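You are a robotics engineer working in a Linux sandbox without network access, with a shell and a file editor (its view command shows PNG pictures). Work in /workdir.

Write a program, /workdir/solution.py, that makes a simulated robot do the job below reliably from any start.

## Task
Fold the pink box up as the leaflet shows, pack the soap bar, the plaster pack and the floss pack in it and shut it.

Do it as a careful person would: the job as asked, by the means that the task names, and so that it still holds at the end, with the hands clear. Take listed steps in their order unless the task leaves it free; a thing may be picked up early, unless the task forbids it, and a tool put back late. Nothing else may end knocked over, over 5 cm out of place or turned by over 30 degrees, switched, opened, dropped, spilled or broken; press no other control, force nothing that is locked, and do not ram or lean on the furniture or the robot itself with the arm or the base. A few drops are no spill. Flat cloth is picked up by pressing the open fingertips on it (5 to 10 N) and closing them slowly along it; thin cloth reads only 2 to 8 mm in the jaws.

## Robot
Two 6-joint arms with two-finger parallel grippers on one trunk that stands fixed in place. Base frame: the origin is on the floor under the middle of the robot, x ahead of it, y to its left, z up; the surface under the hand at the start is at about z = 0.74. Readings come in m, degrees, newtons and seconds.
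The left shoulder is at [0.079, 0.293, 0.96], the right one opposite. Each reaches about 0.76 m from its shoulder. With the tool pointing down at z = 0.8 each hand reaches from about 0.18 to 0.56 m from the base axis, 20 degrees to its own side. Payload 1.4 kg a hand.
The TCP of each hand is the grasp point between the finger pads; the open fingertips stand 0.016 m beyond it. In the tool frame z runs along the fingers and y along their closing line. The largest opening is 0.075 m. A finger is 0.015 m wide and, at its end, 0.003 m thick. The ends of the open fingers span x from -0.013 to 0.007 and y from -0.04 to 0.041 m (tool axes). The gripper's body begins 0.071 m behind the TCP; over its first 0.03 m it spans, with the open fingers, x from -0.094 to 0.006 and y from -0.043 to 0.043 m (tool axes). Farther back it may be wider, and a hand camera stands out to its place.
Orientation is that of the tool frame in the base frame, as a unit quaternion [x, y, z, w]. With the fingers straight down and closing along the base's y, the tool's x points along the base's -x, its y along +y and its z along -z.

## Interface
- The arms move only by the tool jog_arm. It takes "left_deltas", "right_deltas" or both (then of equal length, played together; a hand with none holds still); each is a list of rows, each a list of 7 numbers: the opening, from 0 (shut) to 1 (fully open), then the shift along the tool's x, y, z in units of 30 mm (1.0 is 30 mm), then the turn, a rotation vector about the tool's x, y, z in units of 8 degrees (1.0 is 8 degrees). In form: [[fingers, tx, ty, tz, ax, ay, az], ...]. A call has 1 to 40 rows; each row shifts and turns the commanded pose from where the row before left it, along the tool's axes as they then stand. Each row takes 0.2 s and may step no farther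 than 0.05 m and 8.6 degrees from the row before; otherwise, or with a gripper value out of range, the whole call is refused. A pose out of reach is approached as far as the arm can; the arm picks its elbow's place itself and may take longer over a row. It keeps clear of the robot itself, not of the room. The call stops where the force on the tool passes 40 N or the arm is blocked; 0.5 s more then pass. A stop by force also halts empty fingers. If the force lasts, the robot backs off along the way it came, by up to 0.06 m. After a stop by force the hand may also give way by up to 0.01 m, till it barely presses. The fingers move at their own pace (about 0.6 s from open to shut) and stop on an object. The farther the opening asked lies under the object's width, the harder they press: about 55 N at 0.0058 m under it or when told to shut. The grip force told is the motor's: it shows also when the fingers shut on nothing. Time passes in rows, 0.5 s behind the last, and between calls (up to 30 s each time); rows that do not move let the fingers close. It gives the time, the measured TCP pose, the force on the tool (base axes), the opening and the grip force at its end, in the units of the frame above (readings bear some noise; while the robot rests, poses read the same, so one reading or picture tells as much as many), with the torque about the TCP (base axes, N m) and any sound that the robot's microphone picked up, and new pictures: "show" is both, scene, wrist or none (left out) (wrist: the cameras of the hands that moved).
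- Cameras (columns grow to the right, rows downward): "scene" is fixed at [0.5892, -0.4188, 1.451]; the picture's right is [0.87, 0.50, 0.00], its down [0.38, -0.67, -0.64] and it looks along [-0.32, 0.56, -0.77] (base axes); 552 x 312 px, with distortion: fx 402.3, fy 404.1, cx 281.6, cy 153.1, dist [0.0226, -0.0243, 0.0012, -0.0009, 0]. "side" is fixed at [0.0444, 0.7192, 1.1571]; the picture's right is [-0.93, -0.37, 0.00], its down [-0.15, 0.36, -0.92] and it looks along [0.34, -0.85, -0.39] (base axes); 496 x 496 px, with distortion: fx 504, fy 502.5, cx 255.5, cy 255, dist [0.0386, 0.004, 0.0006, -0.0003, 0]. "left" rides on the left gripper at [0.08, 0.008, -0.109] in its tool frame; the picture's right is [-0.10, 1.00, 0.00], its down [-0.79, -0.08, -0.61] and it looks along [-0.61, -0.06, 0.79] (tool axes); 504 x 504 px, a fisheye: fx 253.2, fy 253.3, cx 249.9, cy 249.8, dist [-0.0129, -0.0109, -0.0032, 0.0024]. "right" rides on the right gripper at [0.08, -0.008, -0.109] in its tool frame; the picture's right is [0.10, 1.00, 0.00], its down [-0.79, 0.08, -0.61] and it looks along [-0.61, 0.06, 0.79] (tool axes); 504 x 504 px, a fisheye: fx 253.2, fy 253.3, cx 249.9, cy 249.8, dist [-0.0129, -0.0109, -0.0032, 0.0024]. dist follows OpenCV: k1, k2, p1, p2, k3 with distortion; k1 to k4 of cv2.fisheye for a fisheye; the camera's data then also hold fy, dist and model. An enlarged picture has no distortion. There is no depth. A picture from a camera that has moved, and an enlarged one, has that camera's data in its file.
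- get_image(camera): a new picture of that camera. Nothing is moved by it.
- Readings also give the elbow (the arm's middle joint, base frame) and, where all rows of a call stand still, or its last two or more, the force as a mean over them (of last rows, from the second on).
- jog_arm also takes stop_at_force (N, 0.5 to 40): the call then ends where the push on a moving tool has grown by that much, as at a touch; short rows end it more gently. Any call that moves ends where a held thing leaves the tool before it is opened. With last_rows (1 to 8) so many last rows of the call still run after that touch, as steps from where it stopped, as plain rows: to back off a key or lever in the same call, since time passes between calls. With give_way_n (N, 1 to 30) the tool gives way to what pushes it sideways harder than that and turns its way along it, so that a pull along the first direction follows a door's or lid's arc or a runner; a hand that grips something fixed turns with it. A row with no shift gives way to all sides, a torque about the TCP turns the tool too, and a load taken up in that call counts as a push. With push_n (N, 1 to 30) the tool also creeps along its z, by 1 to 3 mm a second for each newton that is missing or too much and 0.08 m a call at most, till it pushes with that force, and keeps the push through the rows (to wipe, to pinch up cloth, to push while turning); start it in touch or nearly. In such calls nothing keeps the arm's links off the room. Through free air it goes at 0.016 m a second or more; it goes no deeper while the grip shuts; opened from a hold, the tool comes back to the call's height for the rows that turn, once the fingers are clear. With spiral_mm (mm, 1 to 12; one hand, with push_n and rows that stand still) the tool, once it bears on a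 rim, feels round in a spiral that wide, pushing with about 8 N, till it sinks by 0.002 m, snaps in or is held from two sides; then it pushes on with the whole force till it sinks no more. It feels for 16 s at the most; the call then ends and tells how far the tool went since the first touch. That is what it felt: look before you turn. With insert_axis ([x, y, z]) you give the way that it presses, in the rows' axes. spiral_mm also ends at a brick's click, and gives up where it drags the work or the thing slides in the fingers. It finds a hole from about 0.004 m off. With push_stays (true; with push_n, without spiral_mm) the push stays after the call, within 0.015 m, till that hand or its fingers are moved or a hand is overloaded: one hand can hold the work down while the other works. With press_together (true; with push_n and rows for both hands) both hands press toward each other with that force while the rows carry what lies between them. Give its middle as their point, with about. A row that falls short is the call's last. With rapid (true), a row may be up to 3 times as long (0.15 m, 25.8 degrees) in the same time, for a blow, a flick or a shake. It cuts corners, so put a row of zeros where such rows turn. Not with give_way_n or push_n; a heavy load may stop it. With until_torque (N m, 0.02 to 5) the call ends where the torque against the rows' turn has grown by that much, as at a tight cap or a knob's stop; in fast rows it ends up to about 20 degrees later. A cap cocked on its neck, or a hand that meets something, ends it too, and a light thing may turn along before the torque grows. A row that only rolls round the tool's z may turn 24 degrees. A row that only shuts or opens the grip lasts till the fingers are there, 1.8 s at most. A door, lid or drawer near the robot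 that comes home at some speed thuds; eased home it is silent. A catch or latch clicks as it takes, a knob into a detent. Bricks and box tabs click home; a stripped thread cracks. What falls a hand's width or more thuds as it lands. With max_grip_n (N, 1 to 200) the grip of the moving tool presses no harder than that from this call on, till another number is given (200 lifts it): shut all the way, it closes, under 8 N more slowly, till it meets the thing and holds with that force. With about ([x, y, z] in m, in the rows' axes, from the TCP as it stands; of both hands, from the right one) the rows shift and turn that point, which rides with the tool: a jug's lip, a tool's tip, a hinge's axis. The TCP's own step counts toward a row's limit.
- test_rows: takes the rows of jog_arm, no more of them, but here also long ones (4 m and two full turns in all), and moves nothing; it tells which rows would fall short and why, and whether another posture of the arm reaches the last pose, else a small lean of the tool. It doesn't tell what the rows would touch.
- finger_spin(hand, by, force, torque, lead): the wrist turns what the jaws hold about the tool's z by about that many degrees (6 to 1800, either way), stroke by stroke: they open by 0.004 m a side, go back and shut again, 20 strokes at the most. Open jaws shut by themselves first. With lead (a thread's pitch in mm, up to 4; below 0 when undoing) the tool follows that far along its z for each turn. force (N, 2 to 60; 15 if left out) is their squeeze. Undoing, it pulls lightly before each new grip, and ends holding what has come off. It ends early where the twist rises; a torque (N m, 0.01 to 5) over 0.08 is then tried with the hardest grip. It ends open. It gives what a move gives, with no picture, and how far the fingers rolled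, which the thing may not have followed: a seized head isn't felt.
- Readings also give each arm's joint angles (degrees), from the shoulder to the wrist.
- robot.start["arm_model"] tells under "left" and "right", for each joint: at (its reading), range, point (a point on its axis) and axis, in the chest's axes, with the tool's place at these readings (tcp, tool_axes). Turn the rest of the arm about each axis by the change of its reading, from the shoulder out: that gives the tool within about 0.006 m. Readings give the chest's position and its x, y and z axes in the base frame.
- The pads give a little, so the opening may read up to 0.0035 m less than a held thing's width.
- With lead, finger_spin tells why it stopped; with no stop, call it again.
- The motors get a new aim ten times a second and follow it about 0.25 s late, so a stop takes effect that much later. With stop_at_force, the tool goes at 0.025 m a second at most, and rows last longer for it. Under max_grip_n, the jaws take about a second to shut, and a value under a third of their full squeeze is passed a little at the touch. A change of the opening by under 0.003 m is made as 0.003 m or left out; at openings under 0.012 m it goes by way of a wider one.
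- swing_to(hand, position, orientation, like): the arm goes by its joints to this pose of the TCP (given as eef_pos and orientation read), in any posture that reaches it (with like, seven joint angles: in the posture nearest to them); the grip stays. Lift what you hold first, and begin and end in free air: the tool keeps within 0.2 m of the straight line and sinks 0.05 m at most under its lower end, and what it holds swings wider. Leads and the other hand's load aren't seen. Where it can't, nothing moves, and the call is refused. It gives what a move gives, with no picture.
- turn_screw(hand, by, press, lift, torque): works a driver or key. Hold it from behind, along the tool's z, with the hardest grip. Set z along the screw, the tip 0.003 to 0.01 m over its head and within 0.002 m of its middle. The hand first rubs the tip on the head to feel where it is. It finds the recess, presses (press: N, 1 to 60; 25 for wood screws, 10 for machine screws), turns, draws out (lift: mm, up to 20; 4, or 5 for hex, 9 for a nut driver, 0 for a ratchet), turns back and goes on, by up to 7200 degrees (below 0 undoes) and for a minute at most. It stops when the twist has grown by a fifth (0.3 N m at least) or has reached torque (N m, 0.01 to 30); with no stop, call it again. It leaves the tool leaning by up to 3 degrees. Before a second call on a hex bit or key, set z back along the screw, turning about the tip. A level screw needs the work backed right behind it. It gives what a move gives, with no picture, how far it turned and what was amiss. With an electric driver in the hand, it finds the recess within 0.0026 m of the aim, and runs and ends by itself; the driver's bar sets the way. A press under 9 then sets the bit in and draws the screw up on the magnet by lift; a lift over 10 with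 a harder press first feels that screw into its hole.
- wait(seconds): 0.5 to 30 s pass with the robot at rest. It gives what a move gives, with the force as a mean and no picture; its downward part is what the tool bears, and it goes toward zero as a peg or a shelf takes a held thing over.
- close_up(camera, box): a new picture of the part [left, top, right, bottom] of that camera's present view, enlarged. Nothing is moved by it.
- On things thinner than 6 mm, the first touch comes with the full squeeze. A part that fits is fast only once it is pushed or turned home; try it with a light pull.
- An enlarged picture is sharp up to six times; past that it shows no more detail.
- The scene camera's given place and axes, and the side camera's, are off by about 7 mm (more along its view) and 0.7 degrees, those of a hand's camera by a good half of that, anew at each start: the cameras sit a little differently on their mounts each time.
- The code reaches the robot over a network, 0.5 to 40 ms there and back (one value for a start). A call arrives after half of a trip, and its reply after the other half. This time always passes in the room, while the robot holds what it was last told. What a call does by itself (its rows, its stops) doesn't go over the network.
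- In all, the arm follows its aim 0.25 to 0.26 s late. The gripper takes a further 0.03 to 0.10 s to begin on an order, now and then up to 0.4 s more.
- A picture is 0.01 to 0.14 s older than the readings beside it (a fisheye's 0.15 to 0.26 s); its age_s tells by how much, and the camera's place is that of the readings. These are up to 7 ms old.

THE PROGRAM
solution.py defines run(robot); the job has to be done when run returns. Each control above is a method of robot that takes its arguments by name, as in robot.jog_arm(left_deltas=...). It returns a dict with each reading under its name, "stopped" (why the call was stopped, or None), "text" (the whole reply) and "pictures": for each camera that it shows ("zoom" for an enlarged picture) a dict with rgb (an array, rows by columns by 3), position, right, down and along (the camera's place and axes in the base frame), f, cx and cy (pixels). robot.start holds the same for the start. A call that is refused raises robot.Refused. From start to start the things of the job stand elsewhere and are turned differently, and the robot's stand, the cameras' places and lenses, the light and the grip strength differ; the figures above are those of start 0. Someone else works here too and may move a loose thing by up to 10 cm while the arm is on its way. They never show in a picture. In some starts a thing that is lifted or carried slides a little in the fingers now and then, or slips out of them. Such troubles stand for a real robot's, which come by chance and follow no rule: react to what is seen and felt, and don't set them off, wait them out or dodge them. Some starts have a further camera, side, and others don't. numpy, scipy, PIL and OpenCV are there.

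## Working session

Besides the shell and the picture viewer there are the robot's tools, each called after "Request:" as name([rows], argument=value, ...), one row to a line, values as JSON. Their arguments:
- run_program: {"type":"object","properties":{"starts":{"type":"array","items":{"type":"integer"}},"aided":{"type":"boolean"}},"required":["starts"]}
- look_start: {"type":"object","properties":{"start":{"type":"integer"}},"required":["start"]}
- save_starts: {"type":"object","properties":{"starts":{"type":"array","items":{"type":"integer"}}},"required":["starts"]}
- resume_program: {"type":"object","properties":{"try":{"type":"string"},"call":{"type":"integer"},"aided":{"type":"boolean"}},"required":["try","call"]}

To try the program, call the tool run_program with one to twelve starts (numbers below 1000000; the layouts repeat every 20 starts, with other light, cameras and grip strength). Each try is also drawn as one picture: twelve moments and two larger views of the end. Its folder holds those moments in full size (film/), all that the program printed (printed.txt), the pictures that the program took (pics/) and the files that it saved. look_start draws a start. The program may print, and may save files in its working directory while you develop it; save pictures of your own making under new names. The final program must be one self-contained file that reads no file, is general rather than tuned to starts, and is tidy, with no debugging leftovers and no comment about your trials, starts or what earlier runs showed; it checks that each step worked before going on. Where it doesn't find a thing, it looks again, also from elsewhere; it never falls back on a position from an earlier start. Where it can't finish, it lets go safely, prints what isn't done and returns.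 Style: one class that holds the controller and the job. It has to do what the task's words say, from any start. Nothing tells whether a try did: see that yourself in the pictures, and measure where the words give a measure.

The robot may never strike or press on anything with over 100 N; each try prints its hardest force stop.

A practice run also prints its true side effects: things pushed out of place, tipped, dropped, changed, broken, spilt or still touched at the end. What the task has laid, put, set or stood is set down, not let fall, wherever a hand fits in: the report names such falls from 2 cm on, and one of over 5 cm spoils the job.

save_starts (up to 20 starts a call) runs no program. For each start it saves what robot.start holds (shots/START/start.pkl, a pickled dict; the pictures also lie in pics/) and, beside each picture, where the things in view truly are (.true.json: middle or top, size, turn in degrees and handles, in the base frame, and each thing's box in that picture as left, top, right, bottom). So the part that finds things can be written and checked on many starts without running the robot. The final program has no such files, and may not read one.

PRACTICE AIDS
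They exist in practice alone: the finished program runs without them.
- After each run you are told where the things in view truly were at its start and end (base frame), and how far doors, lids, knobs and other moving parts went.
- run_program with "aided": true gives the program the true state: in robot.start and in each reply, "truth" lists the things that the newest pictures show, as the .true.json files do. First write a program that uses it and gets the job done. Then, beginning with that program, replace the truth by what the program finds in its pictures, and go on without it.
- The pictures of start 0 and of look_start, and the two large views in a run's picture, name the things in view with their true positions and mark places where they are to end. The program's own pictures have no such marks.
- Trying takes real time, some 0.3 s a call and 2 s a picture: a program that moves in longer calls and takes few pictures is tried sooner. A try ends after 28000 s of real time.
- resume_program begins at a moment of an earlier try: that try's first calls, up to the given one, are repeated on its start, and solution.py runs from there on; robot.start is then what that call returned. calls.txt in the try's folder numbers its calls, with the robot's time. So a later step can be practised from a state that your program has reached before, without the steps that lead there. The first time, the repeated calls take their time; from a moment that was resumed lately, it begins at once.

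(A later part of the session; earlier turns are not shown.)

```bash
cd /workdir && cat src/40_lid.py src/45_pack.py src/50_job.py
```

```text
    def fold_lid(self):
        for stage, names in (("far wing", ("flap", "far wing")), ("near wing", ("near wing",))):
            if any(self.angle(name) < FOLDS[name].least for name in names):
                self.make_room(stage, 1)
                for name in names:
                    self.crease(name)

    def lift_lid(self, hand, top=60):
        """Take the flap and swing the lid and the back wall up by it, so that a finger fits under them."""
        flap = self.angle("flap")

        def grip(angle):
            (c, s), (cf, sf) = polar(angle), polar(angle + flap)
            return np.array([0, 81.6 + 202 * c + 17 * cf, 1.5 + 202 * s + 17 * sf]), stance(0, 20, angle + flap - 90)

        def held(angle, pull):
            c, s = polar(angle)
            return self.aim(*grip(angle), force=pull * np.array([0, c - s, s + c]))

        self.grip_wall(hand, *grip(0), 25, 30)
        self.move(hand, [held(angle, 1.5) for angle in np.linspace(5, top, 8)], 12)
        self.wait(4)
        self.move(hand, [held(angle, 0) for angle in np.linspace(top, 0.65 * (top - 20), 4)], 12)
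        self.let_go(hand, 30, 35)
        self.expect("back wall", 0.65 * (top - 25), 6)
        self.expect("lid", 0, 3)

    def behind_lid(self, angle, radius, width, push=0.0, roll=-68):
        """Aim that sets the upper fingertip behind the lid, at an angle and a radius about the back wall's crease."""
        c, s = polar(angle)
        point = np.array([0, 81.6 + radius * c + 3 * s, 1.5 + radius * s - 3 * c])
        return self.aim(point, stance(0, 10, roll), width, -1, push * np.array([0, -s, 0.5 * c]))

    def raise_back(self):
        """Stand the back wall up, with the lid on it, while the other hand holds the base down."""
        lifter, holder = self.hand_at(1), self.hand_at(-1)
        self.make_room("packing", 1)
        self.bring_within_reach()
        self.park(lifter)
        self.press_on(holder, 0, 15, stance(90, 33), 18)
        self.lift_lid(lifter)
        self.travel(lifter, self.behind_lid(14, 255, 26), 150)
        path = (14, 178), (30, 178), (46, 170), (48, 110), (52, 72)
        self.move(lifter, [self.behind_lid(angle, radius, 26) for angle, radius in path], 12)
        self.follow(lifter, [self.behind_lid(angle, 66, 26, 3) for angle in (65, 78, 88, 92)])
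        self.wait(5)
        self.move(lifter, [self.behind_lid(angle, radius, 26) for angle, radius in ((85, 66), (60, 68), (40, 85), (20, 255))], 15)
        self.expect("lid", 2, 5)
        self.ease(holder, 70)
        self.inspect(holder, "back wall", 43)
        if self.angle("back wall") < 28:
            raise Failed("the back wall does not stay up")

    def over_lid(self, lid, push=0.0, width=60):
        """Aim that backs the back wall with one fingertip and holds the lid that far above level with the other."""
        c, s = polar(lid)
        lower = np.array([0, 84.6, 44])
        roll = lid + np.degrees(np.arcsin((3 + 6.5 * c - 3 * s) / width))
        return self.aim(lower, stance(0, 10, -roll), width, 1, -push * Y, 2.3 * np.array([0, -s, -c]))

    def on_flap(self, lid, flap, clear=0.0):
        """A point outside the flap, and the way into it there, with the lid that far above level."""
        c, s = polar(flap - lid)
        inward = np.array([0, s, -c])
        hinge = np.array([0, 81.6, 50.5]) + 152.9 * np.array([0, -1, 1]) * np.r_[0, polar(lid)]
        return hinge + 30 * np.array([0, -c, -s]) - (2.5 + clear) * inward, inward

    def hold_ridge(self, hand):
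        """Lay the shut fingers across the front wall's ridge and press the box onto the table by it."""
        axes = stance(0, 10, 62)
        self.travel(hand, self.aim((0, -105, 85), axes))
        self.look(hand)
        above = self.aim((0, -67, 61), axes)
        self.move(hand, [above])
        self.settle(hand, above, 1.5 * MM)
        self.move(hand, [self.aim((0, -66, 53), axes, force=-down * UP) for down in (2, 9)], 8)
        if self.fingertip(hand)[2] < 42:
            raise Failed("the hand has missed the front wall's ridge")

    def lower_lid(self, closer, tucker):
        """Bring the lid over with its wings inside the sides, while the other hand holds the box."""
        self.hold_ridge(tucker)
        self.travel(closer, self.behind_lid(20, 255, 26), 190)
        self.move(closer, [self.behind_lid(angle, radius, 26) for angle, radius in ((30, 150), (40, 90), (50, 70))], 15)
        self.follow(closer, [self.behind_lid(angle, 66, 26, 2.5) for angle in (65, 78, 90)])
        self.follow(closer, [self.over_lid(lid, 1, width) for lid, width in ((64, 40), (60, 60), (52, 60), (45, 60), (38, 60), (31, 60), (24, 60))])
        self.move(closer, [self.over_lid(24, 0.5)], 6)
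        self.ease(tucker, 5, 55)

    def tuck_flap(self, closer, tucker):
        """Fold the flap in past square while the lid comes down, so that it enters behind the inner wall."""
        tuck = stance(0, 10, 35)
        self.move(tucker, [self.aim((0, -118, 105), tuck)])
        point, inward = self.on_flap(24, 60, 8)
        self.move(tucker, [self.aim(point, tuck)])
        backed, offset = self.fingertip(closer, 1)[1], np.zeros(3)
        for lid, flap, push in ((24, 70, 1), (23, 84, 2), (22, 98, 3), (21, 110, 3.5), (17, 109, 3.5), (13.5, 106, 3.5)):
            point, inward = self.on_flap(lid, flap, -0.8 * push)
            self.move_both({tucker: [self.aim(point + offset, tuck, force=push * unit(inward + Y))], closer: [self.over_lid(lid, 0.4 * push)]}, 5)
            point[1] += self.fingertip(closer, 1)[1] - backed
            offset = np.clip(offset + 0.7 * (point - self.fingertip(tucker)), -15, 15)
        self.move_both({tucker: [self.aim(point + (0, -14, 2), tuck)], closer: [self.over_lid(9, 0)]}, 5)

    def press_home(self, closer, tucker):
        top = stance(0, 10, 30)
        self.move(tucker, [self.aim((0, -100, 100), top), self.aim((0, -43, 95), top)])
        self.move_both({tucker: [self.aim((0, -46, 70), top, force=-2 * UP), self.aim((0, -48, 52), top, force=-9 * UP)],
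                        closer: [self.over_lid(6), self.over_lid(1)]}, 6)
        self.wait(5)
        height = self.fingertip(tucker)[2]
        self.ease(closer, 60)
        self.ease(tucker, 50)
        if height > 56:
            raise Failed("the lid does not go down")

    def shut(self):
        closer, tucker = self.hand_at(1), self.hand_at(-1)
        self.park(closer, 200)
        self.lower_lid(closer, tucker)
        self.tuck_flap(closer, tucker)
        self.press_home(closer, tucker)
        self.park(closer)
        for name, degrees in (("back wall", 88), ("flap", 86), ("far wing", 91), ("near wing", 91)):
            self.expect(name, degrees, 3)
        self.travel(tucker, self.aim((-20, -90, 110), stance(0, 15, 20), OPENING))
        self.wait(3)
        self.inspect(tucker, "lid", 93)
        self.park(tucker)
        if self.angle("back wall") + self.angle("lid") < 172:
            raise Failed("the lid does not stay shut")

    # ---------------------------------------------------------------- packing

    def in_slot(self, name, lean, height, force=None):
        """Aim over a thing's place in the box; the hand leans less than it is asked to where its camera needs the room."""
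        while lean > 8 and self.leeway(self.aim((*SLOTS[name], 7), stance(0, lean)), ROBOT_PLATE) < 9:
            lean -= 4
        return self.aim((*SLOTS[name], height), stance(0, lean), force=force)

    def in_box(self, name):
        """Where a thing lies in the box frame: x and y (mm), and the degrees by which it lies askew."""
        x, y, _ = carry(np.linalg.inv(box_frame(self.state)), self.top_of(name).mean(0)) / MM
        return np.array([x, y, np.degrees(wrapped(self.goods[name][2] - self.state[3], np.pi))])

    def is_inside(self, name):
        return np.abs(self.in_box(name)[:2]).max() < 65

    def agape(self, name):
        return GOODS[name][1] + (12 if self.is_inside(name) else 23)

    def plan_grasp(self, name, place, obstacles, margin):
        """A hand, its turn against the thing and its lean with which the thing can be taken at this place and set in the box."""
        for lean, hand in product((20, 15, 25, 30), self.hands_for(place)):
            out = np.r_[unit(place[:2] - self.foot(hand)), 0]
            facing = np.pi * (out @ exp_turn(UP * place[2]) @ X < 0)
            for turned in (facing, facing + np.pi):
                aims = [self.over_good(place + out * margin * MM, place[2] + turned + np.radians(skewed), lean, height, self.agape(name))
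                        for height in (4, 72, 38, 100, 125, 150) for skewed in (-margin / 2, margin / 2)]
                if (self.within_reach(hand, aims[:4] + [self.in_slot(name, lean, height) for height in (7, 72)])
                        and min(self.leeway(aim, obstacles) for aim in aims) > 2 + margin / 3):
                    return hand, turned, lean
        return None

    def handy_place(self, name, obstacles):
        """The nearest place to which a thing can be slid so that a hand can take it."""
        start, low = self.goods[name], obstacles[obstacles[:, 2] < self.state[2] + 0.04, :2]
        moves = np.array(list(product(np.arange(-150, 46, 15) * MM, np.arange(-180, 181, 30) * MM, np.radians([0, 20, -20, 40, -40, 60, -60]))))
        for move in sorted(moves, key=lambda move: np.linalg.norm(move * (0.7, 1, 0.1))):
            tops = [self.top_of(name, start + share * move) for share in (0.3, 0.55, 0.8, 1)]
            if (min(np.linalg.norm(top[:, None, :2] - low, axis=-1).min() for top in tops) > 12 * MM
                    and tops[-1][:, 0].max() < self.row_end + 5 * MM and self.plan_grasp(name, start + move, obstacles, 15)):
                return start + move
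        raise Failed(f"there is no place at which the {name} could be taken")

    def bring_within_reach(self):
        """Slide those things nearer that could not be taken where they lie once the lid is up."""
        for name in sorted(self.goods, key=lambda name: abs(self.goods[name][1] - self.state[1])):
            for _ in range(3):
                lying, self.state[FOLD["back wall"]] = self.state[FOLD["back wall"]], np.radians(45)
                obstacles, self.state[FOLD["back wall"]] = self.obstacles(name), lying
                if self.plan_grasp(name, self.goods[name], obstacles, 5) is None:
                    self.drag(name, self.handy_place(name, obstacles))

    def grasp(self, name, hand, turned, lean):
        """Take a thing across its width. Returns whether the fingers hold it."""
        def over(height, width):
            return self.over_good(self.goods[name], self.goods[name][2] + turned, lean, height + 3 * self.is_inside(name), width)

        self.go_over(hand, over(72, OPENING))
        if not self.sight(hand, name, self.is_inside(name)):
            return False
        above, down = over(30, self.agape(name)), over(4, self.agape(name))
        if not self.within_reach(hand, [above, down]):
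            return False
        self.move(hand, [over(66, above.width), above], 20)
        self.settle(hand, above, 1.5 * MM)
        self.move(hand, [down], 8)
        if gap(self.tool(hand), down.pose)[0] < 9 * MM:
            self.settle(hand, down, 1.5 * MM)
            if abs(self.jaws(hand, 0, 10) - GOODS[name][1] - 2) < 9:
                self.carried = hand, down._replace(width=0)
                return True
        self.jaws(hand, down.width)
        self.ease(hand, 70)
        return False

    def carry_path(self, name, hand, turned, lean):
        """The lowest way from where a thing is held to over its place in the box that keeps the hand off the lid."""
        place, box, obstacles = self.goods[name], box_frame(self.state), self.obstacles(name)
        yaw, end = place[2] + turned, self.in_slot(name, lean, 72)
        twist = wrapped(np.arctan2(box[1, 0], box[0, 0]) - yaw)
        ways = [[self.over_good(place, yaw, lean, 72, 0),
                 self.over_good(place[:2] - max(self.in_box(name)[1] - level, 0) * MM * box[:2, 1], yaw + share * twist, lean, height, 0)]
                for height, level, share in product((72, 95), (40, 10), (0.2, 0, 0.4))]
        for way in ways + [[self.over_good(place, yaw, lean, height, 0) for height in (72, 210)] + [self.in_slot(name, lean, 210)]]:
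            with suppress(Failed):
                poses = [self.leaning(hand, aim.pose) for aim in way] + [end.pose]
                passed = [Aim(between(a, b, part), 50, ()) for a, b in zip(poses, poses[1:]) for part in np.linspace(0.1, 1, 10)]
                if min(self.leeway(aim, obstacles) for aim in passed) > (8 if len(way) == 2 else 0) and self.within_reach(hand, passed[2::3]):
                    return [Aim(pose, 0, ()) for pose in poses]
        raise Failed(f"there is no free way to carry the {name}")

    def put_in(self, name, hand, turned, lean):
        """Carry the held thing over the far side, set it down in the box and see where it has come to lie."""
        width = self.width(hand)
        if self.move(hand, self.carry_path(name, hand, turned, lean), 20) and self.width(hand) > width - 6:
            self.look(hand)
            over = self.in_slot(name, lean, 35)
            if self.move(hand, [self.in_slot(name, lean, 66), over], 12):
                self.settle(hand, over, 1.5 * MM)
                self.move(hand, [self.in_slot(name, lean, 7, force=-1.5 * UP)], 6)
        held = self.width(hand) > width - 6
        self.jaws(hand, width + 8)
        self.carried = None
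        self.goods[name] = np.r_[carry(self.tool(hand), TIP * MM)[:2], self.state[3]]
        here = Aim(self.tool(hand), width + 8, ())
        self.move(hand, [self.adapted(hand, aim) for aim in (drawn_back(here, 0, 3), drawn_back(here, 0, 75), drawn_back(here, 0, 90)._replace(width=OPENING))], 15)
        self.sight(hand, name, held and self.is_inside(name))

    def pack_good(self, name):
        """Put a thing in the box. Where it comes to lie off its place, it is taken up again, twice at the most."""
        corrections = 0
        for _ in range(10):
            obstacles = self.obstacles(name)
            plan = self.plan_grasp(name, self.goods[name], obstacles, 0)
            if self.is_inside(name):
                if plan is None or corrections == 2 or (np.abs(self.in_box(name) - (*SLOTS[name], 0)) < (6, 9, 12)).all():
                    self.packed[name] = self.goods.pop(name)
                    return
                corrections += 1
            if plan is None:
                self.drag(name, self.handy_place(name, obstacles))
            elif self.grasp(name, *plan):
                self.put_in(name, *plan)
        raise Failed(f"the {name} cannot be packed")

    def pack(self):
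        for name in sorted(self.goods, key=lambda name: abs(self.goods[name][1] - self.state[1])):
            self.pack_good(name)

    # ---------------------------------------------------------------- the job

    def set_up(self):
        self.find_blank()
        self.calibrate()
        self.survey()

    def back_off(self):
        """Set down what is carried, let go of the box and park the hands."""
        if self.carried:
            (hand, aim), self.carried = self.carried, None
            self.travel(hand, aim, 72)
        for hand in HANDS:
            self.let_go(hand, self.width(hand) + 15)
        for hand in HANDS:
            self.park(hand, 200)

    def attempt(self, step, creases, tries=5):
        """Do a step, and after a mishap find the box again and begin the step anew. Returns whether it got done."""
        for number in range(tries + 1):
            try:
                if number:
                    self.back_off()
                if number == tries:
                    break
                if number and step != self.set_up:
                    self.find_box(creases)
                step()
                return True
            except (Failed, self.robot.Refused) as trouble:
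                print(f"Mishap: {trouble}.")
        return False

    def steps(self):
        """The steps of the job, each with the groups of creases that a mishap in it may leave at unknown angles."""
        sides, ears, wings = ([[name] for name in CREASES if name.endswith(kind)] for kind in ("side", "ear", ("wing", "flap")))
        lid = [["back wall", "lid"], ["flap"]]
        return [("find the box and the things", self.set_up, []),
                ("fold the sides up", self.fold_sides, sides),
                ("fold the ears in", self.fold_ears, sides + ears),
                ("roll the front wall", self.fold_front, [["front wall", "wall top"], ["wall top", "inner wall"]] + sides),
                ("crease the lid's wings and flap", self.fold_lid, wings),
                ("raise the back wall", self.raise_back, lid),
                ("pack the things", self.pack, lid),
                ("shut the lid", self.shut, lid)]

    def do_job(self):
        steps = self.steps()
        for number, (_, step, creases) in enumerate(steps):
            if not self.attempt(step, creases):
                print("Not done:", "; ".join(words for words, _, _ in steps[number:]) + ".")
                return
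        print("The box is folded, packed and shut.")


def run(robot):
    BoxPacker(robot).do_job()
```

```bash
cd /workdir && cat src/20_see.py
```

```text
    # ---------------------------------------------------------------- estimation

    def absorb(self, derivative, miss, noise):
        """Kalman update with measurements that miss their prediction by this much."""
        spread = derivative @ self.covariance @ derivative.T + np.diag(np.square(noise) * np.ones(len(miss)))
        gain = np.linalg.solve(spread, derivative @ self.covariance).T
        self.state += gain @ miss
        self.covariance -= gain @ spread @ gain.T

    def expect(self, name, degrees, doubt):
        """Forget what was known of a crease, and take it to stand within doubt of these degrees."""
        place = FOLD[name]
        self.state[place] = np.radians(degrees)
        self.covariance[place], self.covariance[:, place] = 0, 0
        self.covariance[place, place] = np.radians(doubt) ** 2

    def unsettle(self, shift, degrees):
        """Allow for the box having been moved by about that much."""
        self.covariance[BOX, BOX] += np.diag([shift * MM, shift * MM, 0, np.radians(degrees)]) ** 2

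    def angle(self, name):
        return np.degrees(self.state[FOLD[name]])

    def camera(self, name, picture):
        """A camera's true pose, and the derivative of its shift and turn by the state."""
        if name in FIXED:
            given, error = given_camera(picture), self.state[FIXED[name]]
            derivative = np.zeros((6, STATES))
            derivative[:, FIXED[name]] = np.eye(6)
            return frame(given[:3, 3] + error[:3], exp_turn(error[3:]) @ given[:3, :3]), derivative
        mount = self.mount[name] @ nudge(self.state[ARM[name]["mount"]])
        tool, derivative = self.true_tool(name, self.joints[name], about=mount[:3, 3])
        pose = tool @ mount
        derivative[:, ARM[name]["mount"]] = np.kron(np.eye(2), pose[:3, :3])
        return pose, derivative

    def find_fingertips(self, hand, picture):
        """Learn how the hand's camera sits on its mount from where it shows the open fingertips."""
        bright = picture["rgb"].max(-1).astype(np.float32)
        along, across = np.arange(-26, 16, 0.25), np.arange(-18, 18, 0.25)
        place = ARM[hand]["mount"]
        for side in (-1, 1):
            tip = np.array([4.5 * MM, side * (self.reading[hand + "_width"] / 2 + 1.2 * MM), 16.5 * MM])
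            mount = self.mount[hand] @ nudge(self.state[place])
            pixel = project(picture, mount, tip)
            ahead = unit(pixel - project(picture, mount, tip + np.array([0, side, -10]) * MM))
            aside = np.array([-ahead[1], ahead[0]])
            patch = sample(bright, pixel + along[:, None, None] * ahead + across[None, :, None] * aside)
            dark, light = np.percentile(patch, [4, 70])
            labels = cv2.connectedComponents((patch < (dark + light) / 2).astype(np.uint8))[1]
            if light < 1.6 * dark or not labels[0].any():
                continue
            finger = labels == np.bincount(labels[0][labels[0] > 0]).argmax()
            end = np.nonzero(finger.any(1))[0].max()
            near_end = finger[max(end - 12, 0):end - 4]
            if end < 20 or end > len(along) - 4 or near_end.sum(1).max() > 40:
                continue
            seen = pixel + along[end] * ahead + (near_end * across).sum() / near_end.sum() * aside
            derivative = np.zeros((2, STATES))
            derivative[:, place] = np.array([project(picture, mount @ nudge(1e-4 * e), tip) - pixel for e in np.eye(6)]).T / 1e-4
            self.absorb(derivative, seen - pixel, 0.5)

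    def visible_rims(self, shape, camera):
        """Sample points on the rims of the panels' faces that the camera sees."""
        poses, _ = panel_poses(shape)
        eye = camera[:3, 3]
        parts = []
        for index, (name, (points, normals, joined)) in enumerate(RIMS.items()):
            facing = np.sign(carry(np.linalg.inv(poses[name]), eye)[2])
            keep = joined == ""
            parts.append((np.full(keep.sum(), index), points[keep] + facing * CARD / 2 * UP, normals[keep]))
        owner, points, normals = (np.concatenate(column) for column in zip(*parts))
        stack = np.array(list(poses.values()))[owner]
        room = np.einsum("nij,nj->ni", stack[:, :3, :3], points) + stack[:, :3, 3]
        seen = np.ones(len(owner), bool)
        for index, name in enumerate(PANELS):
            back = np.linalg.inv(poses[name])
            local, origin = carry(back, room), carry(back, eye)
            behind = (local[:, 2] * np.sign(origin[2]) < -CARD) & (owner != index)
            share = local[:, 2] / (local[:, 2] - origin[2] + 1e-12)
            seen &= ~(behind & on_panel(name, local + share[:, None] * (origin - local), 1.5 * MM))
        return owner[seen], points[seen], normals[seen]

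    @staticmethod
    def rim_pixels(picture, camera, shape, owner, points):
        """Pixels of panel points and their derivative by the camera's pose and the box's shape."""
        poses, axes = panel_poses(shape)
        stack = np.array(list(poses.values()))[owner]
        room = np.einsum("nij,nj->ni", stack[:, :3, :3], points) + stack[:, :3, 3]
        pixels = project(picture, camera, room)
        by_point = np.stack([project(picture, camera, room + 1e-5 * e) - pixels for e in np.eye(3)], -1) / 1e-5
        motion = np.zeros((len(room), 3, 6 + SHAPE))
        motion[:, :, :3], motion[:, :, 6:9] = -np.eye(3), np.eye(3)
        for k, e in enumerate(np.eye(3)):
            motion[:, :, 3 + k] = -np.cross(e, room - camera[:3, 3])
        motion[:, :, 9] = np.cross(UP, room - shape[:3])
        for index, name in enumerate(PANELS):
            rows = owner == index
            while name != "base":
                motion[rows, :, 6 + FOLD[name]] = np.cross(axes[name][1], room[rows] - axes[name][0])
                name = PANELS[name][0]
        return pixels, by_point @ motion

    @staticmethod
    def match_rims(layers, pixels, normals, reach):
        """Offset along each normal of the step from pink card to something else; nan where none shows."""
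        offsets = np.arange(-reach - 4, reach + 4.01, 0.5)
        pinkness, light, redness = (sample(layer, pixels[:, None] + normals[:, None] * offsets[:, None]) for layer in layers)
        fits = (pinkness[:, :-16] > 0.07) & (pinkness[:, 16:] < 0.05) & (light[:, 16:] > 0.65 * light[:, :-16])
        step = np.nan_to_num(np.where(fits, redness[:, 6:-10] - redness[:, 10:-6], 0))
        rows, best = np.arange(len(step)), step.argmax(1)
        inside = np.clip(best, 1, step.shape[1] - 2)
        a, b, c = (step[rows, inside + k] for k in (-1, 0, 1))
        fine = np.clip(0.5 * (a - c) / np.minimum(a - 2 * b + c, -1e-6), -0.5, 0.5)
        return np.where((b > 8) & (best == inside), offsets[8:-8][inside] + 0.5 * fine, np.nan)

    def fit_picture(self, name, picture):
        """Fit the box's outline to a picture and update the state."""
        rgb = cv2.GaussianBlur(picture["rgb"].astype(np.float32), (0, 0), 0.7)
        redness = rgb[..., 0] - rgb[..., 1]
        layers = redness / (rgb[..., 0] + rgb[..., 1] + 20), rgb.mean(-1), redness
        start, derivative = self.camera(name, picture)
        link = np.vstack([derivative, np.eye(SHAPE, STATES)])
        prior = link @ self.covariance @ link.T + np.diag([0.0003 ** 2] * 3 + [0.001 ** 2] * 3 + [1e-10] * SHAPE)
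        firmness = np.linalg.inv(prior)
        change = np.zeros(6 + SHAPE)

        def shifted():
            return frame(start[:3, 3] + change[:3], exp_turn(change[3:6]) @ start[:3, :3]), self.state[:SHAPE] + change[6:]

        for reach in (30, 20, 12, 6, 4, 3):
            camera, shape = shifted()
            owner, points, outward = self.visible_rims(shape, camera)
            pixels, _ = self.rim_pixels(picture, camera, shape, owner, points)
            along = self.rim_pixels(picture, camera, shape, owner, points + MM * np.cross(UP, outward))[0] - pixels
            out = self.rim_pixels(picture, camera, shape, owner, points + MM * outward)[0] - pixels
            normals = np.c_[along[:, 1], -along[:, 0]] / (np.linalg.norm(along, axis=1)[:, None] + 1e-9)
            normals *= np.sign((normals * out).sum(1))[:, None]
            found = self.match_rims(layers, pixels, normals, reach)
            good = np.isfinite(found)
            if good.sum() < 20:
                return
            owner, points, normals, targets = owner[good], points[good], normals[good], (pixels + found[:, None] * normals)[good]
            for _ in range(4):
                pixels, slope = self.rim_pixels(picture, *shifted(), owner, points)
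                miss, slope = ((targets - pixels) * normals).sum(1), np.einsum("ni,nij->nj", normals, slope)
                width = max(0.7, reach / 5)
                weight = 1 / (1 + (miss / width) ** 2) / (1.5 * width) ** 2
                evidence = slope.T @ (slope * weight[:, None])
                change += np.linalg.solve(evidence + firmness, slope.T @ (weight * miss) - firmness @ change)
        gain = self.covariance @ link.T @ firmness
        self.state += gain @ change
        self.covariance -= gain @ (prior - np.linalg.inv(evidence + firmness)) @ gain.T
        self.covariance = (self.covariance + self.covariance.T) / 2

    def view(self, name):
        """A picture taken at rest, and the true pose of its camera."""
        self.wait(0.5)
        return self.placed(name, self.robot.get_image(camera=name)["pictures"][name])

    def placed(self, name, picture):
        return View(picture, self.camera(name, picture)[0])

    def fit_view(self, name, view):
        """Fit the box to a view. Returns the misfit that is left."""
        self.fit_picture(name, view.picture)
        return misfit(self.placed(name, view.picture), self.state).sum()

    def look(self, hand, view=None):
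        """Learn from a hand's camera how the box stands. Fails if it has been moved, so that the step begins anew."""
        view = view or self.view(hand)
        before = self.state.copy(), self.covariance.copy()
        miss = self.fit_view(hand, view)
        if miss > 0.04:
            fitted, self.state, self.covariance = (self.state, self.covariance), before[0].copy(), before[1].copy()
            self.search_box([view])
            if self.fit_view(hand, view) > 0.8 * miss:
                self.state, self.covariance = fitted if miss < 0.25 else before
            if miss >= 0.25 or np.linalg.norm(self.state[:2] - before[0][:2]) > 20 * MM:
                raise Failed("the box is not where it was")
        return self.placed(hand, view.picture)

    def choose_angles(self, names, views):
        """Take these creases to stand as they are believed to, unless other angles fit the views clearly better."""
        def cost(angles):
            for name, degrees in zip(names, angles):
                self.expect(name, degrees, 8)
            return np.mean([misfit(view, self.state).sum() for view in views]) + 0.006 * (angles != believed)

        believed = tuple(map(self.angle, names))
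        cost(min([believed, *product((0, 20, 40, 60, 80, 95), repeat=len(names))], key=cost))

    def inspect(self, hand, name, degrees):
        """Look whether a crease stands at about these degrees or has sprung back, and measure it."""
        view = self.view(hand)
        self.expect(name, degrees, 8)
        self.unsettle(2, 1)
        self.fit_picture(hand, view.picture)
        self.choose_angles([name], [self.placed(hand, view.picture)])
        self.unsettle(2, 1)
        self.look(hand, view)
```

```bash
cd /workdir && cat src/25_find.py; cat dev/harness.py dev/full.py dev/fresh.py dev/tail.py dev/a1.py
```

```text
    # ---------------------------------------------------------------- finding things

    def match_box(self, views, middle, yaws, span):
        def faces_at(yaw):
            shape = self.state[:SHAPE].copy()
            shape[BOX] = *middle, yaw
            return box_faces(shape)

        return match("box", views, faces_at, middle, yaws, span, 0.4, 4 * MM)

    def search_blank(self, views):
        """Place (x, y, yaw) of the flat blank anywhere before the robot, and its score."""
        middle, yaws = np.array([0.38, 0, TABLE]), np.radians(np.arange(-90, 270, 4))
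        return best_match(self.match_box(views, middle, yaws, 0.32), middle, yaws, 4 * MM)

    def search_box(self, views):
        """Take the box to stand at the place near its last one that fits the views best."""
        for span, turns in ((0.12, np.arange(-36, 37, 6)), (0.03, np.arange(-6, 7, 3))):
            middle, yaws = self.state[:3].copy(), self.state[3] + np.radians(turns)
            self.state[[0, 1, 3]] = best_match(self.match_box(views, middle, yaws, span), middle, yaws, 4 * MM)[0]
        self.unsettle(8, 4)

    def search_good(self, name, views, near=None, span=0.12):
        """Place (x, y, yaw) of a thing to pack, anywhere or near a place, and its score."""
        height = self.state[2] + GOODS[name][2] * MM * (1 if name == "floss pack" else 0.5)
        place, span = (np.array([0.5, 0, 0]), 0.45) if near is None else (near, span)
        for step, turns in ((3 * MM, np.arange(-90, 90, 10)), (2 * MM, np.arange(-12, 13, 4)), (MM, np.arange(-4, 5))):
            middle, yaws = np.r_[place[:2], height], place[2] + np.radians(turns)
            scores = match(name, views, lambda yaw: block_faces(name, (*middle[:2], yaw), self.state[2]), middle, yaws, span, 0.07, step)
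            (place, score), span = best_match(scores, middle, yaws, step), 0.03 if step > 2 * MM else 0.01
        return place, score

    def find_blank(self):
        """Find the flat blank in all cameras' pictures, and take the side on which its lid lies."""
        self.state[2], self.state[HANDED] = TABLE, 1
        for hand in HANDS:
            self.park(hand)
        place, score = self.search_blank([self.view(name) for name in ("scene", *HANDS)])
        if score < 0.8:
            raise Failed("the flat pink box is not in sight")
        self.state[[0, 1, 3]], self.state[HANDED] = place, np.sign(np.cos(place[2]))

    def find_box(self, groups):
        """Find the box again from above with both hands' cameras, and see how these groups of its creases stand."""
        for end, along in ((-1, -90), (1, 170)):
            hand, (x, y, _) = self.hand_at(end), carry(box_frame(self.state), along * MM * Y)
            pose = self.leaning(hand, frame([max(x, 0.3) + 0.05, y, self.state[2] + 0.24], stance(0, 5)))
            self.travel(hand, Aim(pose, OPENING, ()), 200)
        pictures = {hand: self.view(hand).picture for hand in HANDS}
        self.search_box([self.placed(*pair) for pair in pictures.items()])
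        for _ in range(2):
            for names in groups:
                self.choose_angles(names, [self.placed(*pair) for pair in pictures.items()])
            self.unsettle(3, 1.5)
            for pair in pictures.items():
                self.fit_picture(*pair)
        miss = min(misfit(self.placed(*pair), self.state).sum() for pair in pictures.items())
        self.unsettle(2, 1)
        for hand in HANDS:
            self.park(hand, 200)
        if miss > 0.15:
            raise Failed("the box is not in sight")

    def look_down(self, hand, x, y):
        """A view of the table around a place from above."""
        pose = self.leaning(hand, frame([x - 0.1, y, self.state[2] + 0.24], stance(0, 10)))
        self.travel(hand, Aim(pose, OPENING, ()), 200)
        return self.look(hand)

    def find_goods(self, names):
        """Look the table over with both hands' cameras for these things."""
        for x, spots in ((0.48, (0.22, 0.02)), (0.56, (0.32, 0.12)), (0.4, (0.32, 0.1))):
            views = []
            for hand, side in zip(HANDS, (1, -1)):
                views += [self.look_down(hand, x, side * y) for y in spots]
                self.park(hand, 200)
            found = {name: self.search_good(name, views) for name in names}
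            self.goods.update({name: place for name, (place, score) in found.items() if score > 1.3})
            names = [name for name, (_, score) in found.items() if score <= 1.3]
            if not names:
                return
        raise Failed(f"the {names[0]} is not in sight")

    def find_table_edge(self):
        """The table's near edge is the last dark line across the picture before the box."""
        picture = self.view("scene").picture
        self.fit_picture("scene", picture)
        middle, cells, step = np.array([0.3, 0, self.state[2]]), 200, 2 * MM
        rgb = balanced(overhead(self.placed("scene", picture), middle, cells, step))
        pale, light = np.abs(rgb - 1).max(-1) < 0.15, rgb.mean(-1)
        drop = pale[4:-2] & pale[6:] & (light[:-6] < 0.85 * light[4:-2]) & (light[:-6] > 0)
        places = middle[0] + (np.arange(len(drop)) - cells) * step
        lines = places[(drop.sum(1) > 50) & (places < self.state[0] - 0.08)]
        self.table_edge = lines.max() if len(lines) else self.state[0] - 0.13

    def survey(self):
        self.find_table_edge()
        self.find_goods(list(GOODS))
        self.row_end = max(self.top_of(name)[:, 0].max() for name in GOODS)

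    # ---------------------------------------------------------------- making room

    def top_of(self, name, place=None):
        """Points on the top of a thing to pack, where it lies or at another place."""
        x, y, yaw = self.goods[name] if place is None else place
        shares = np.linspace(-0.5, 0.5, 5)
        points = np.array(list(product(shares, shares, [1]))) * GOODS[name] * MM
        return carry(frame([x, y, self.state[2]], exp_turn(UP * yaw)), points)

    def obstacles(self, but):
        """Points on the robot's plate, on the box and on the things to pack, but for one."""
        poses = panel_poses(self.state)[0]
        return np.vstack([ROBOT_PLATE] + [carry(poses[name], GRIDS[name]) for name in PANELS if name != "base"]
                         + [self.top_of(name, place) for name, place in {**self.goods, **self.packed}.items() if name != but])

    @staticmethod
    def leeway(aim, points):
        """How far (mm) the points stay from the hand."""
        local, half = carry(np.linalg.inv(aim.pose), points) / MM, aim.width / 2
        blocks = [(-18, 7, half + 5, -1, 16), (-33, 7, half + 8, -18, -1), (-48, 7, half + 14, -30, -18), (-62, 7, half + 19, -42, -30),
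                  (-94, 7, max(half + 24, 43), -86, -42), (-75, -13, 31, -190, -86), (-90, 5, 55, -250, -190), (-15, 110, 27, -141, -97)]
        return min(outside(local, (x0, -y, z0), (x1, y, z1)) for x0, x1, y, z0, z1 in blocks)

    def over_good(self, place, yaw, lean, height, width, force=None):
        """Aim that puts the fingertips at a height over a place on the table."""
        axes, point = stance(np.degrees(yaw), lean), np.r_[place[:2], self.state[2] + height * MM]
        return Aim(frame(point - axes @ TIP * MM, axes), width, () if force is None else [(force, point)])

    def foot(self, hand):
        return self.forward(hand, self.joints[hand])[1][0][:2]

    def hands_for(self, place):
        return sorted(HANDS, key=lambda hand: np.linalg.norm(place[:2] - self.foot(hand)))

    def go_over(self, hand, aim):
        """Bring one hand over the things to pack, with the other out of the way."""
        height = 200 if self.angle("back wall") > 10 else 120
        self.park(HANDS[hand == "left"], height)
        self.travel(hand, aim, height)

    def sight(self, hand, name, sure=False):
        """Look at a thing from close by. Returns whether it lies where it was thought to; if that is sure, it is not searched for."""
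        known, picture = self.goods[name], self.view(hand).picture
        self.fit_picture(hand, picture)
        place, score = self.search_good(name, [self.placed(hand, picture)], known, 0.03 if sure else 0.12)
        if score < 0.65:
            if not sure:
                self.park(hand, 200)
                self.find_goods([name])
            return sure
        place[2] = known[2] + wrapped(place[2] - known[2], np.pi / 2 if name == "floss pack" else np.pi)
        self.goods[name] = place
        return np.linalg.norm(place[:2] - known[:2]) < 12 * MM and abs(place[2] - known[2]) < 0.2

    def drag_path(self, hand, name, target):
        """Aims that slide a thing to the target with two fingertips on its top."""
        start, obstacles = self.goods[name], self.obstacles(name)
        way, out = target - start, start[:2] - self.foot(hand)
        push = 2.5 * np.r_[way[:2], 0] / max(np.linalg.norm(way[:2]), 0.03)

        def step(share, aside):
            yaw = np.arctan2(out[1], out[0]) + aside + (share - 0.2) * 1.35 * way[2]
            for lean in range(20, 48, 3):
                aim = self.over_good(start + share * way, yaw, lean, GOODS[name][2], GOODS[name][1] - 14, push * (share > 0) - 7 * UP)
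                if self.within_reach(hand, [aim, drawn_back(aim, -15), drawn_back(aim, -10, 15)]):
                    return aim if min(self.leeway(drawn_back(aim, 0, up), obstacles) for up in (0, 50, 100, 150)) > 4 else None
            return None

        for aside in np.radians([0, 20, -20, 40, -40, 60, -60]):
            path = [step(share, aside) for share in np.linspace(0, 1, 6)]
            if None not in path:
                return path
        raise Failed(f"the {name} is out of reach")

    def drag(self, name, target):
        """Slide a thing to the target (x, y, yaw); it is left alone if it is found to lie elsewhere than was thought."""
        hand = self.hands_for(self.goods[name])[0]
        self.go_over(hand, drawn_back(self.drag_path(hand, name, target)[0], 35, 25)._replace(width=OPENING))
        if self.sight(hand, name):
            path = self.drag_path(hand, name, target)
            self.move(hand, [drawn_back(path[0], 0, 10)], 15)
            self.settle(hand, drawn_back(path[0], 0, 10), 1.5 * MM)
            self.move(hand, [drawn_back(path[0], 0)] + path, 8)
            self.goods[name] = np.r_[carry(self.tool(hand), TIP * MM)[:2], target[2]]
            self.ease(hand, 12)
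            self.move(hand, [drawn_back(Aim(self.tool(hand), OPENING, ()), 30, 20)])
            self.sight(hand, name)
        return hand

    def standing_at(self, site):
        """The box's x, y and yaw in the room for a site, whose y counts toward the lid and whose yaw brings the lid nearer."""
        x, y, yaw = site
        return np.array([x, y, yaw] if self.state[HANDED] > 0 else [x, -y, np.pi - yaw])

    def room_at(self, place, stage, points):
        """How far (mm) the points are from the box's footprint at a place, and how much too near the robot it is."""
        box = box_frame([place[0], place[1], 0, place[2], self.state[HANDED]])
        local = carry(np.linalg.inv(box), points)[:, :2] / MM
        short = max(max(least, self.table_edge) - carry(box, np.r_[point, 0] * MM)[0] for point, least in stage.outposts)
        return min(outside(local, *corners) for corners in stage.footprint), max(short / MM, 0)

    def spare(self, name):
        """How far a thing can go back toward the end of the row."""
        spare = self.row_end - self.top_of(name)[:, 0].max()
        return spare if spare > 15 * MM else 0

    def make_room(self, name, side):
        """Slide the box by a side (0: flat) to where a stage of the work has room, and first push back what lies in the way."""
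        stage = STAGES[name]
        lined_up = np.vstack([self.top_of(good) + self.spare(good) * X for good in self.goods] + [np.full((1, 3), 9.0)])

        def cost(place):
            room, short = self.room_at(place, stage, lined_up)
            miss = place - self.standing_at((stage.x, stage.y, 0))
            miss[2] = wrapped(miss[2])
            return np.square([*(miss / (0.02, 0.025, 0.09)), max(14 - room, 0) / 4, short / 2]).sum()

        sites = product(stage.x + np.arange(-0.05, 0.061, 0.005), stage.y + np.arange(-0.03, 0.031, 0.015), np.radians(np.arange(-8, 11, 2)))
        best = min(map(self.standing_at, sites), key=cost)
        for good in list(self.goods):
            for _ in range(3):
                room = self.room_at(best, stage, self.top_of(good))[0]
                if room < 8 and self.spare(good):
                    self.park(self.drag(good, self.goods[good] + min(self.spare(good), (25 - room) * MM) * X))
        for _ in range(2):
            if cost(self.state[[0, 1, 3]]) > cost(best) + 3:
                self.park(self.shift_box(side, best) if side else self.drag_blank(best))

    # ---------------------------------------------------------------- folding

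import pickle, time, inspect
np.set_printoptions(precision=1, suppress=True, linewidth=190)
SHORT={'far side':'FS','near side':'NS','far front ear':'ff','near front ear':'nf','far back ear':'fb','near back ear':'nb','front wall':'FW','wall top':'WT','inner wall':'IW','back wall':'BW','lid':'LID','far wing':'fw','near wing':'nw','flap':'FL'}
def truth_name(k,handed):
    f,n=('right','left') if handed>0 else ('left','right')
    return k.replace('far',f).replace('near ',n+' ').replace('wing','lid wing').replace('flap','lid flap')
class Dev(BoxPacker):
    tries=4;verbose=1;cheat=False;finger=0;clicks=0;adrift=set()
    def truth(s,r=None):
        d=s.__dict__.setdefault('known',{})
        d.update({t['name'].replace('pink box ',''):t for t in (r or s.reading).get('truth',[])});return d
    def true_shape(s):
        t=s.truth();b=t.get('pink box');sh=s.state[:SHAPE].copy()
        if b is None or s.mock:return sh
        sh[:2]=b['centre'][:2];sh[3]=np.radians(b['yaw'])
        for k in SHORT:
            n=truth_name(k,sh[HANDED])
            if n in t:sh[FOLD[k]]=np.radians(t[n]['now'])
        return sh
    @property
    def mock(s): return type(s.robot.r).__name__=='Mock'
    def say(s,tag,*hands):
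        if s.mock:return
        t=s.truth();b=t.get('pink box');o='%5.1f #%d %s:'%(s.reading['time'],s.robot.n,tag)
        for h in hands:o+=' %s%s w%.1f g%.0f F%s'%(h[0].upper(),s.fingertip(h,s.finger),s.width(h),s.reading[h+'_grip_force'],np.round(s.reading[h+'_force']).astype(int))
        if b:
            sh=s.true_shape();o+=' box(%.0f %.0f %.1f t%.0f)'%(sh[0]*1000,sh[1]*1000,b['yaw'],b['tilt'])
            o+=' '+' '.join('%s%.0f'%(SHORT[k],np.degrees(sh[FOLD[k]])) for k in SHORT if abs(sh[FOLD[k]])>0.015)
        ex=[l for l in s.reading['text'].split('\n') if not l.startswith(('left_','right_','chest','time','stops so','left joints','right joints','truth'))]
        print(o,*[e[:200] for e in ex])
    def box_from_truth(s):
        t=s.truth(s.robot.start)['pink box'];s.state[:5]=t['centre'][0],t['centre'][1],0.74,np.radians(t['yaw']),np.sign(np.cos(np.radians(t['yaw'])))
    def caller(s):
        own={n for n in dir(Dev) if n in Dev.__dict__}|{'move','move_both','jog','travel','settle','ease','follow','trace'}
        for f in inspect.stack(0)[2:]:
            if f.function not in own and not f.function.startswith('<'):return f.function
    def jog(s,steps,**k):
        if s.mock:s.robot.r.tag=s.caller()
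        q0={h:s.read_joints(h) for h in steps};r=super().jog(steps,**k)
        if not s.mock:
            with open('jogs.pkl','ab') as f:pickle.dump(dict(n=s.robot.n,who=s.caller(),ok=r,q0=q0,steps=steps,reading={k:v for k,v in s.reading.items() if k not in('pictures','text','truth')}),f)
        if s.verbose>1 or not r or 'heard' in s.reading:s.say(s.caller(),*steps)
        return r
    split=False
    def move(s,hand,aims,*a,**k):
        if not s.split:return super().move(hand,aims,*a,**k)
        return all([super(Dev,s).move(hand,[aim],*a,**k) for aim in aims])
    def inspect(s,hand,name,degrees):
        if s.mock:return s.expect(name,degrees,3)
        return super().inspect(hand,name,degrees)
    def fit_view(s,name,view):
        r=super().fit_view(name,view);s.misses.append(round(r*1000));return r
    def look(s,name,view=None):
        if s.mock:return View(s.robot.start['pictures'][name],np.eye(4))
        view=view or BoxPacker.view(s,name);s.misses=[]
        before={k:(v.copy() if hasattr(v,'copy') else v) for k,v in s.__dict__.items() if k in('state','covariance','joints','slack')}
        t0=s.tool(name)
        try:return super().look(name,view)
        finally:
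            sh=s.true_shape();d=s.state[:SHAPE]-sh;d[3]=(d[3]+np.pi)%(2*np.pi)-np.pi
            pickle.dump(dict(before,name=name,picture=view.picture,true=sh,after=s.state.copy(),reading={k:v for k,v in s.reading.items() if k not in('pictures','text')},model=s.model,chest=s.chest,mount=s.mount),open('look_%03d.pkl'%s.robot.n,'wb'))
            if s.verbose:print('   look #%d %s %s: m%s err%s %.1f'%(s.robot.n,name,s.caller(),s.misses,d[:3]*1000,np.degrees(d[3])),*['%s%+.0f'%(SHORT[k],np.degrees(d[FOLD[k]])) for k in SHORT if abs(d[FOLD[k]])>0.035],'hand%s'%((s.tool(name)-t0)[:3,3]*1000))
    TAGS=dict(set_up='cal',fold_sides='sides',fold_ears='ears',fold_front='front',fold_lid='lid',raise_back='back',pack='packed',shut='end')
    def attempt(s,step,*a):
        class W:
            def __eq__(w,o):return step==o
            def __ne__(w,o):return step!=o
            def __call__(w):
                try:step()
                except Exception as e:
                    import traceback;s.say('MISHAP %s %s'%(type(e).__name__,[x.name for x in traceback.extract_tb(e.__traceback__)][1:]));raise
        r=super().attempt(W(),*a)
        if step.__name__ in('set_up','pack','shut') and r and not s.mock:print(s.goods_err(GOODS))
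        if r:s.ckpt(s.TAGS[step.__name__])
        return r
    def find_box(s,creases):
        if s.mock:return
        V=[];v0=s.view;s.view=lambda n:V.append((n,v0(n))) or V[-1][1]
        before={k:(v.copy() if hasattr(v,'copy') else v) for k,v in s.__dict__.items() if k in('state','covariance','joints','slack','model','chest','mount')}
        try:super().find_box(creases)
        finally:del s.view
        sh=s.true_shape();d=s.state[:SHAPE]-sh;pickle.dump(dict(before,V=[(n,v.picture) for n,v in V],true=sh),open('fbox_%03d.pkl'%s.robot.n,'wb'))
        print('   find_box #%d err%s %.1f'%(s.robot.n,d[:3]*1000,(np.degrees(d[3])+180)%360-180),*['%s%+.0f'%(SHORT[k],np.degrees(d[FOLD[k]])) for k in SHORT if abs(d[FOLD[k]])>0.035])
    def crease(s,name):
        super().crease(name);s.say('creased '+name)
    def goods_err(s,names):
        t=s.truth();o=[]
        for g in names:
            p={**s.goods,**s.packed}[g]
            if g in t:o.append('%s(%.0f %.0f %.0f) true(%.0f %.0f %.0f %.0f t%d)'%(g[:4],p[0]*1000,p[1]*1000,np.degrees(p[2]),*np.array(t[g]['centre'])*1000,t[g]['yaw'],t[g]['tilt']))
        return ' '.join(o)
    def search_good(s,name,views,*a,**k):
        if not s.mock:pickle.dump(dict(v=[tuple(v) for v in views],name=name,a=a,state=s.state,goods=s.goods,T=s.truth()),open('view_%03d.pkl'%s.robot.n,'wb'))
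        r=super().search_good(name,views,*a,**k);s.score=r[1];return r
    def sight(s,hand,name,*a):
        r=super().sight(hand,name,*a);print('   sight #%d %s %s sc%.2f %s'%(s.robot.n,s.caller(),r,s.score,s.goods_err([name])));return r
    def shift_box(s,side,place):
        print('   shift to',place*[1000,1000,57.3]);r=super().shift_box(side,place);s.say('shifted');return r
    def drag(s,name,target):
        print('   drag',name,'to',target*[1000,1000,57.3]);return super().drag(name,target)
    def zoom(s,cam,P,w):
        if s.mock:return
        P=carry(box_frame(s.state),np.array(P)*MM);p=s.robot.start['pictures'][cam]
        c=s.camera(cam,p)[0];u=project(p,c,P);k=p['f']*w*MM/((P-c[:3,3])@c[:3,2])/2;H,W=p['rgb'].shape[:2];ky=k*H/W
        return s.robot.close_up(camera=cam,box=[int(max(0,u[0]-k)),int(max(0,u[1]-ky)),int(min(W,u[0]+k)),int(min(H,u[1]+ky))])
    def ckpt(s,tag):
        if s.mock:return
        s.say('CKPT '+tag)
        d={k:v for k,v in s.__dict__.items() if k not in('robot',)};d['start0']=s.robot.start;d['n']=s.robot.n
        pickle.dump(d,open('ck_%s.pkl'%tag,'wb'))
class Count:
    def __init__(s,r,n=0): s.r=r;s.n=n;s.start=r.start;s.Refused=r.Refused
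    def __getattr__(s,k):
        def f(**kw):
            s.n+=1;return getattr(s.r,k)(**kw)
        return f
def fresh(robot,cls=None):
    s=(cls or Dev)(Count(robot))
    if s.mock:robot.bind(s)
    return s
def resume(robot,path,cls=None):
    d=pickle.load(open('/workdir/runs/%s/ck_%s.pkl'%tuple(path.split(':')),'rb'));s=object.__new__(cls or Dev);st=d.pop('start0');n=d.pop('n');s.__dict__.update(d);s.robot=Count(robot,n);s.robot.start=st
    if s.mock:robot.r=dict(s.reading);robot.bind(s)
    return s
def go(s,after=None,until=None):
    L=[x[1:] for x in s.steps()];names=[s.TAGS[f.__name__] for f,_ in L]
    for n,f in list(zip(names,L))[names.index(after)+1 if after else 0:]:
        if not s.attempt(*f,s.tries):print('NOT DONE',n);return
        if n==until:break
    print('DONE')
def run(robot):
    s=fresh(robot);s.truth(robot.start);go(s)


_run=run
def run(robot):
    try: _run(robot)
    except Failed as e: print('FAILED',e)
    finally:
        if type(robot).__name__!='Mock': print(' '*2600)
def say(s,tag,*hands):
    t=s.truth();sh=s.true_shape();o='#%d %s'%(s.robot.n,tag[:6])
    for h in hands:o+=' %s%s w%.0f F%s'%(h[0].upper(),np.round(s.fingertip(h,1)).astype(int),s.width(h),np.round(s.reading[h+'_force']).astype(int))
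    b=t['pink box'];o+=' b(%.0f %.0f %.0f t%.0f) '%(sh[0]*1000,sh[1]*1000,b['yaw'],b['tilt'])
    o+=' '.join('%s%.0f'%(SHORT[k],np.degrees(sh[FOLD[k]])) for k in ('back wall','lid','far wing','near wing','flap'))
    print(o.replace('  ',' ').replace('[ ','['),s.reading.get('heard',''),(s.reading.get('stopped') or '')[:60])
Dev.say=say
def run(robot):
    s=resume(robot,'064_start2:packed');s.verbose=2;s.tries=1;go(s,'packed')
```

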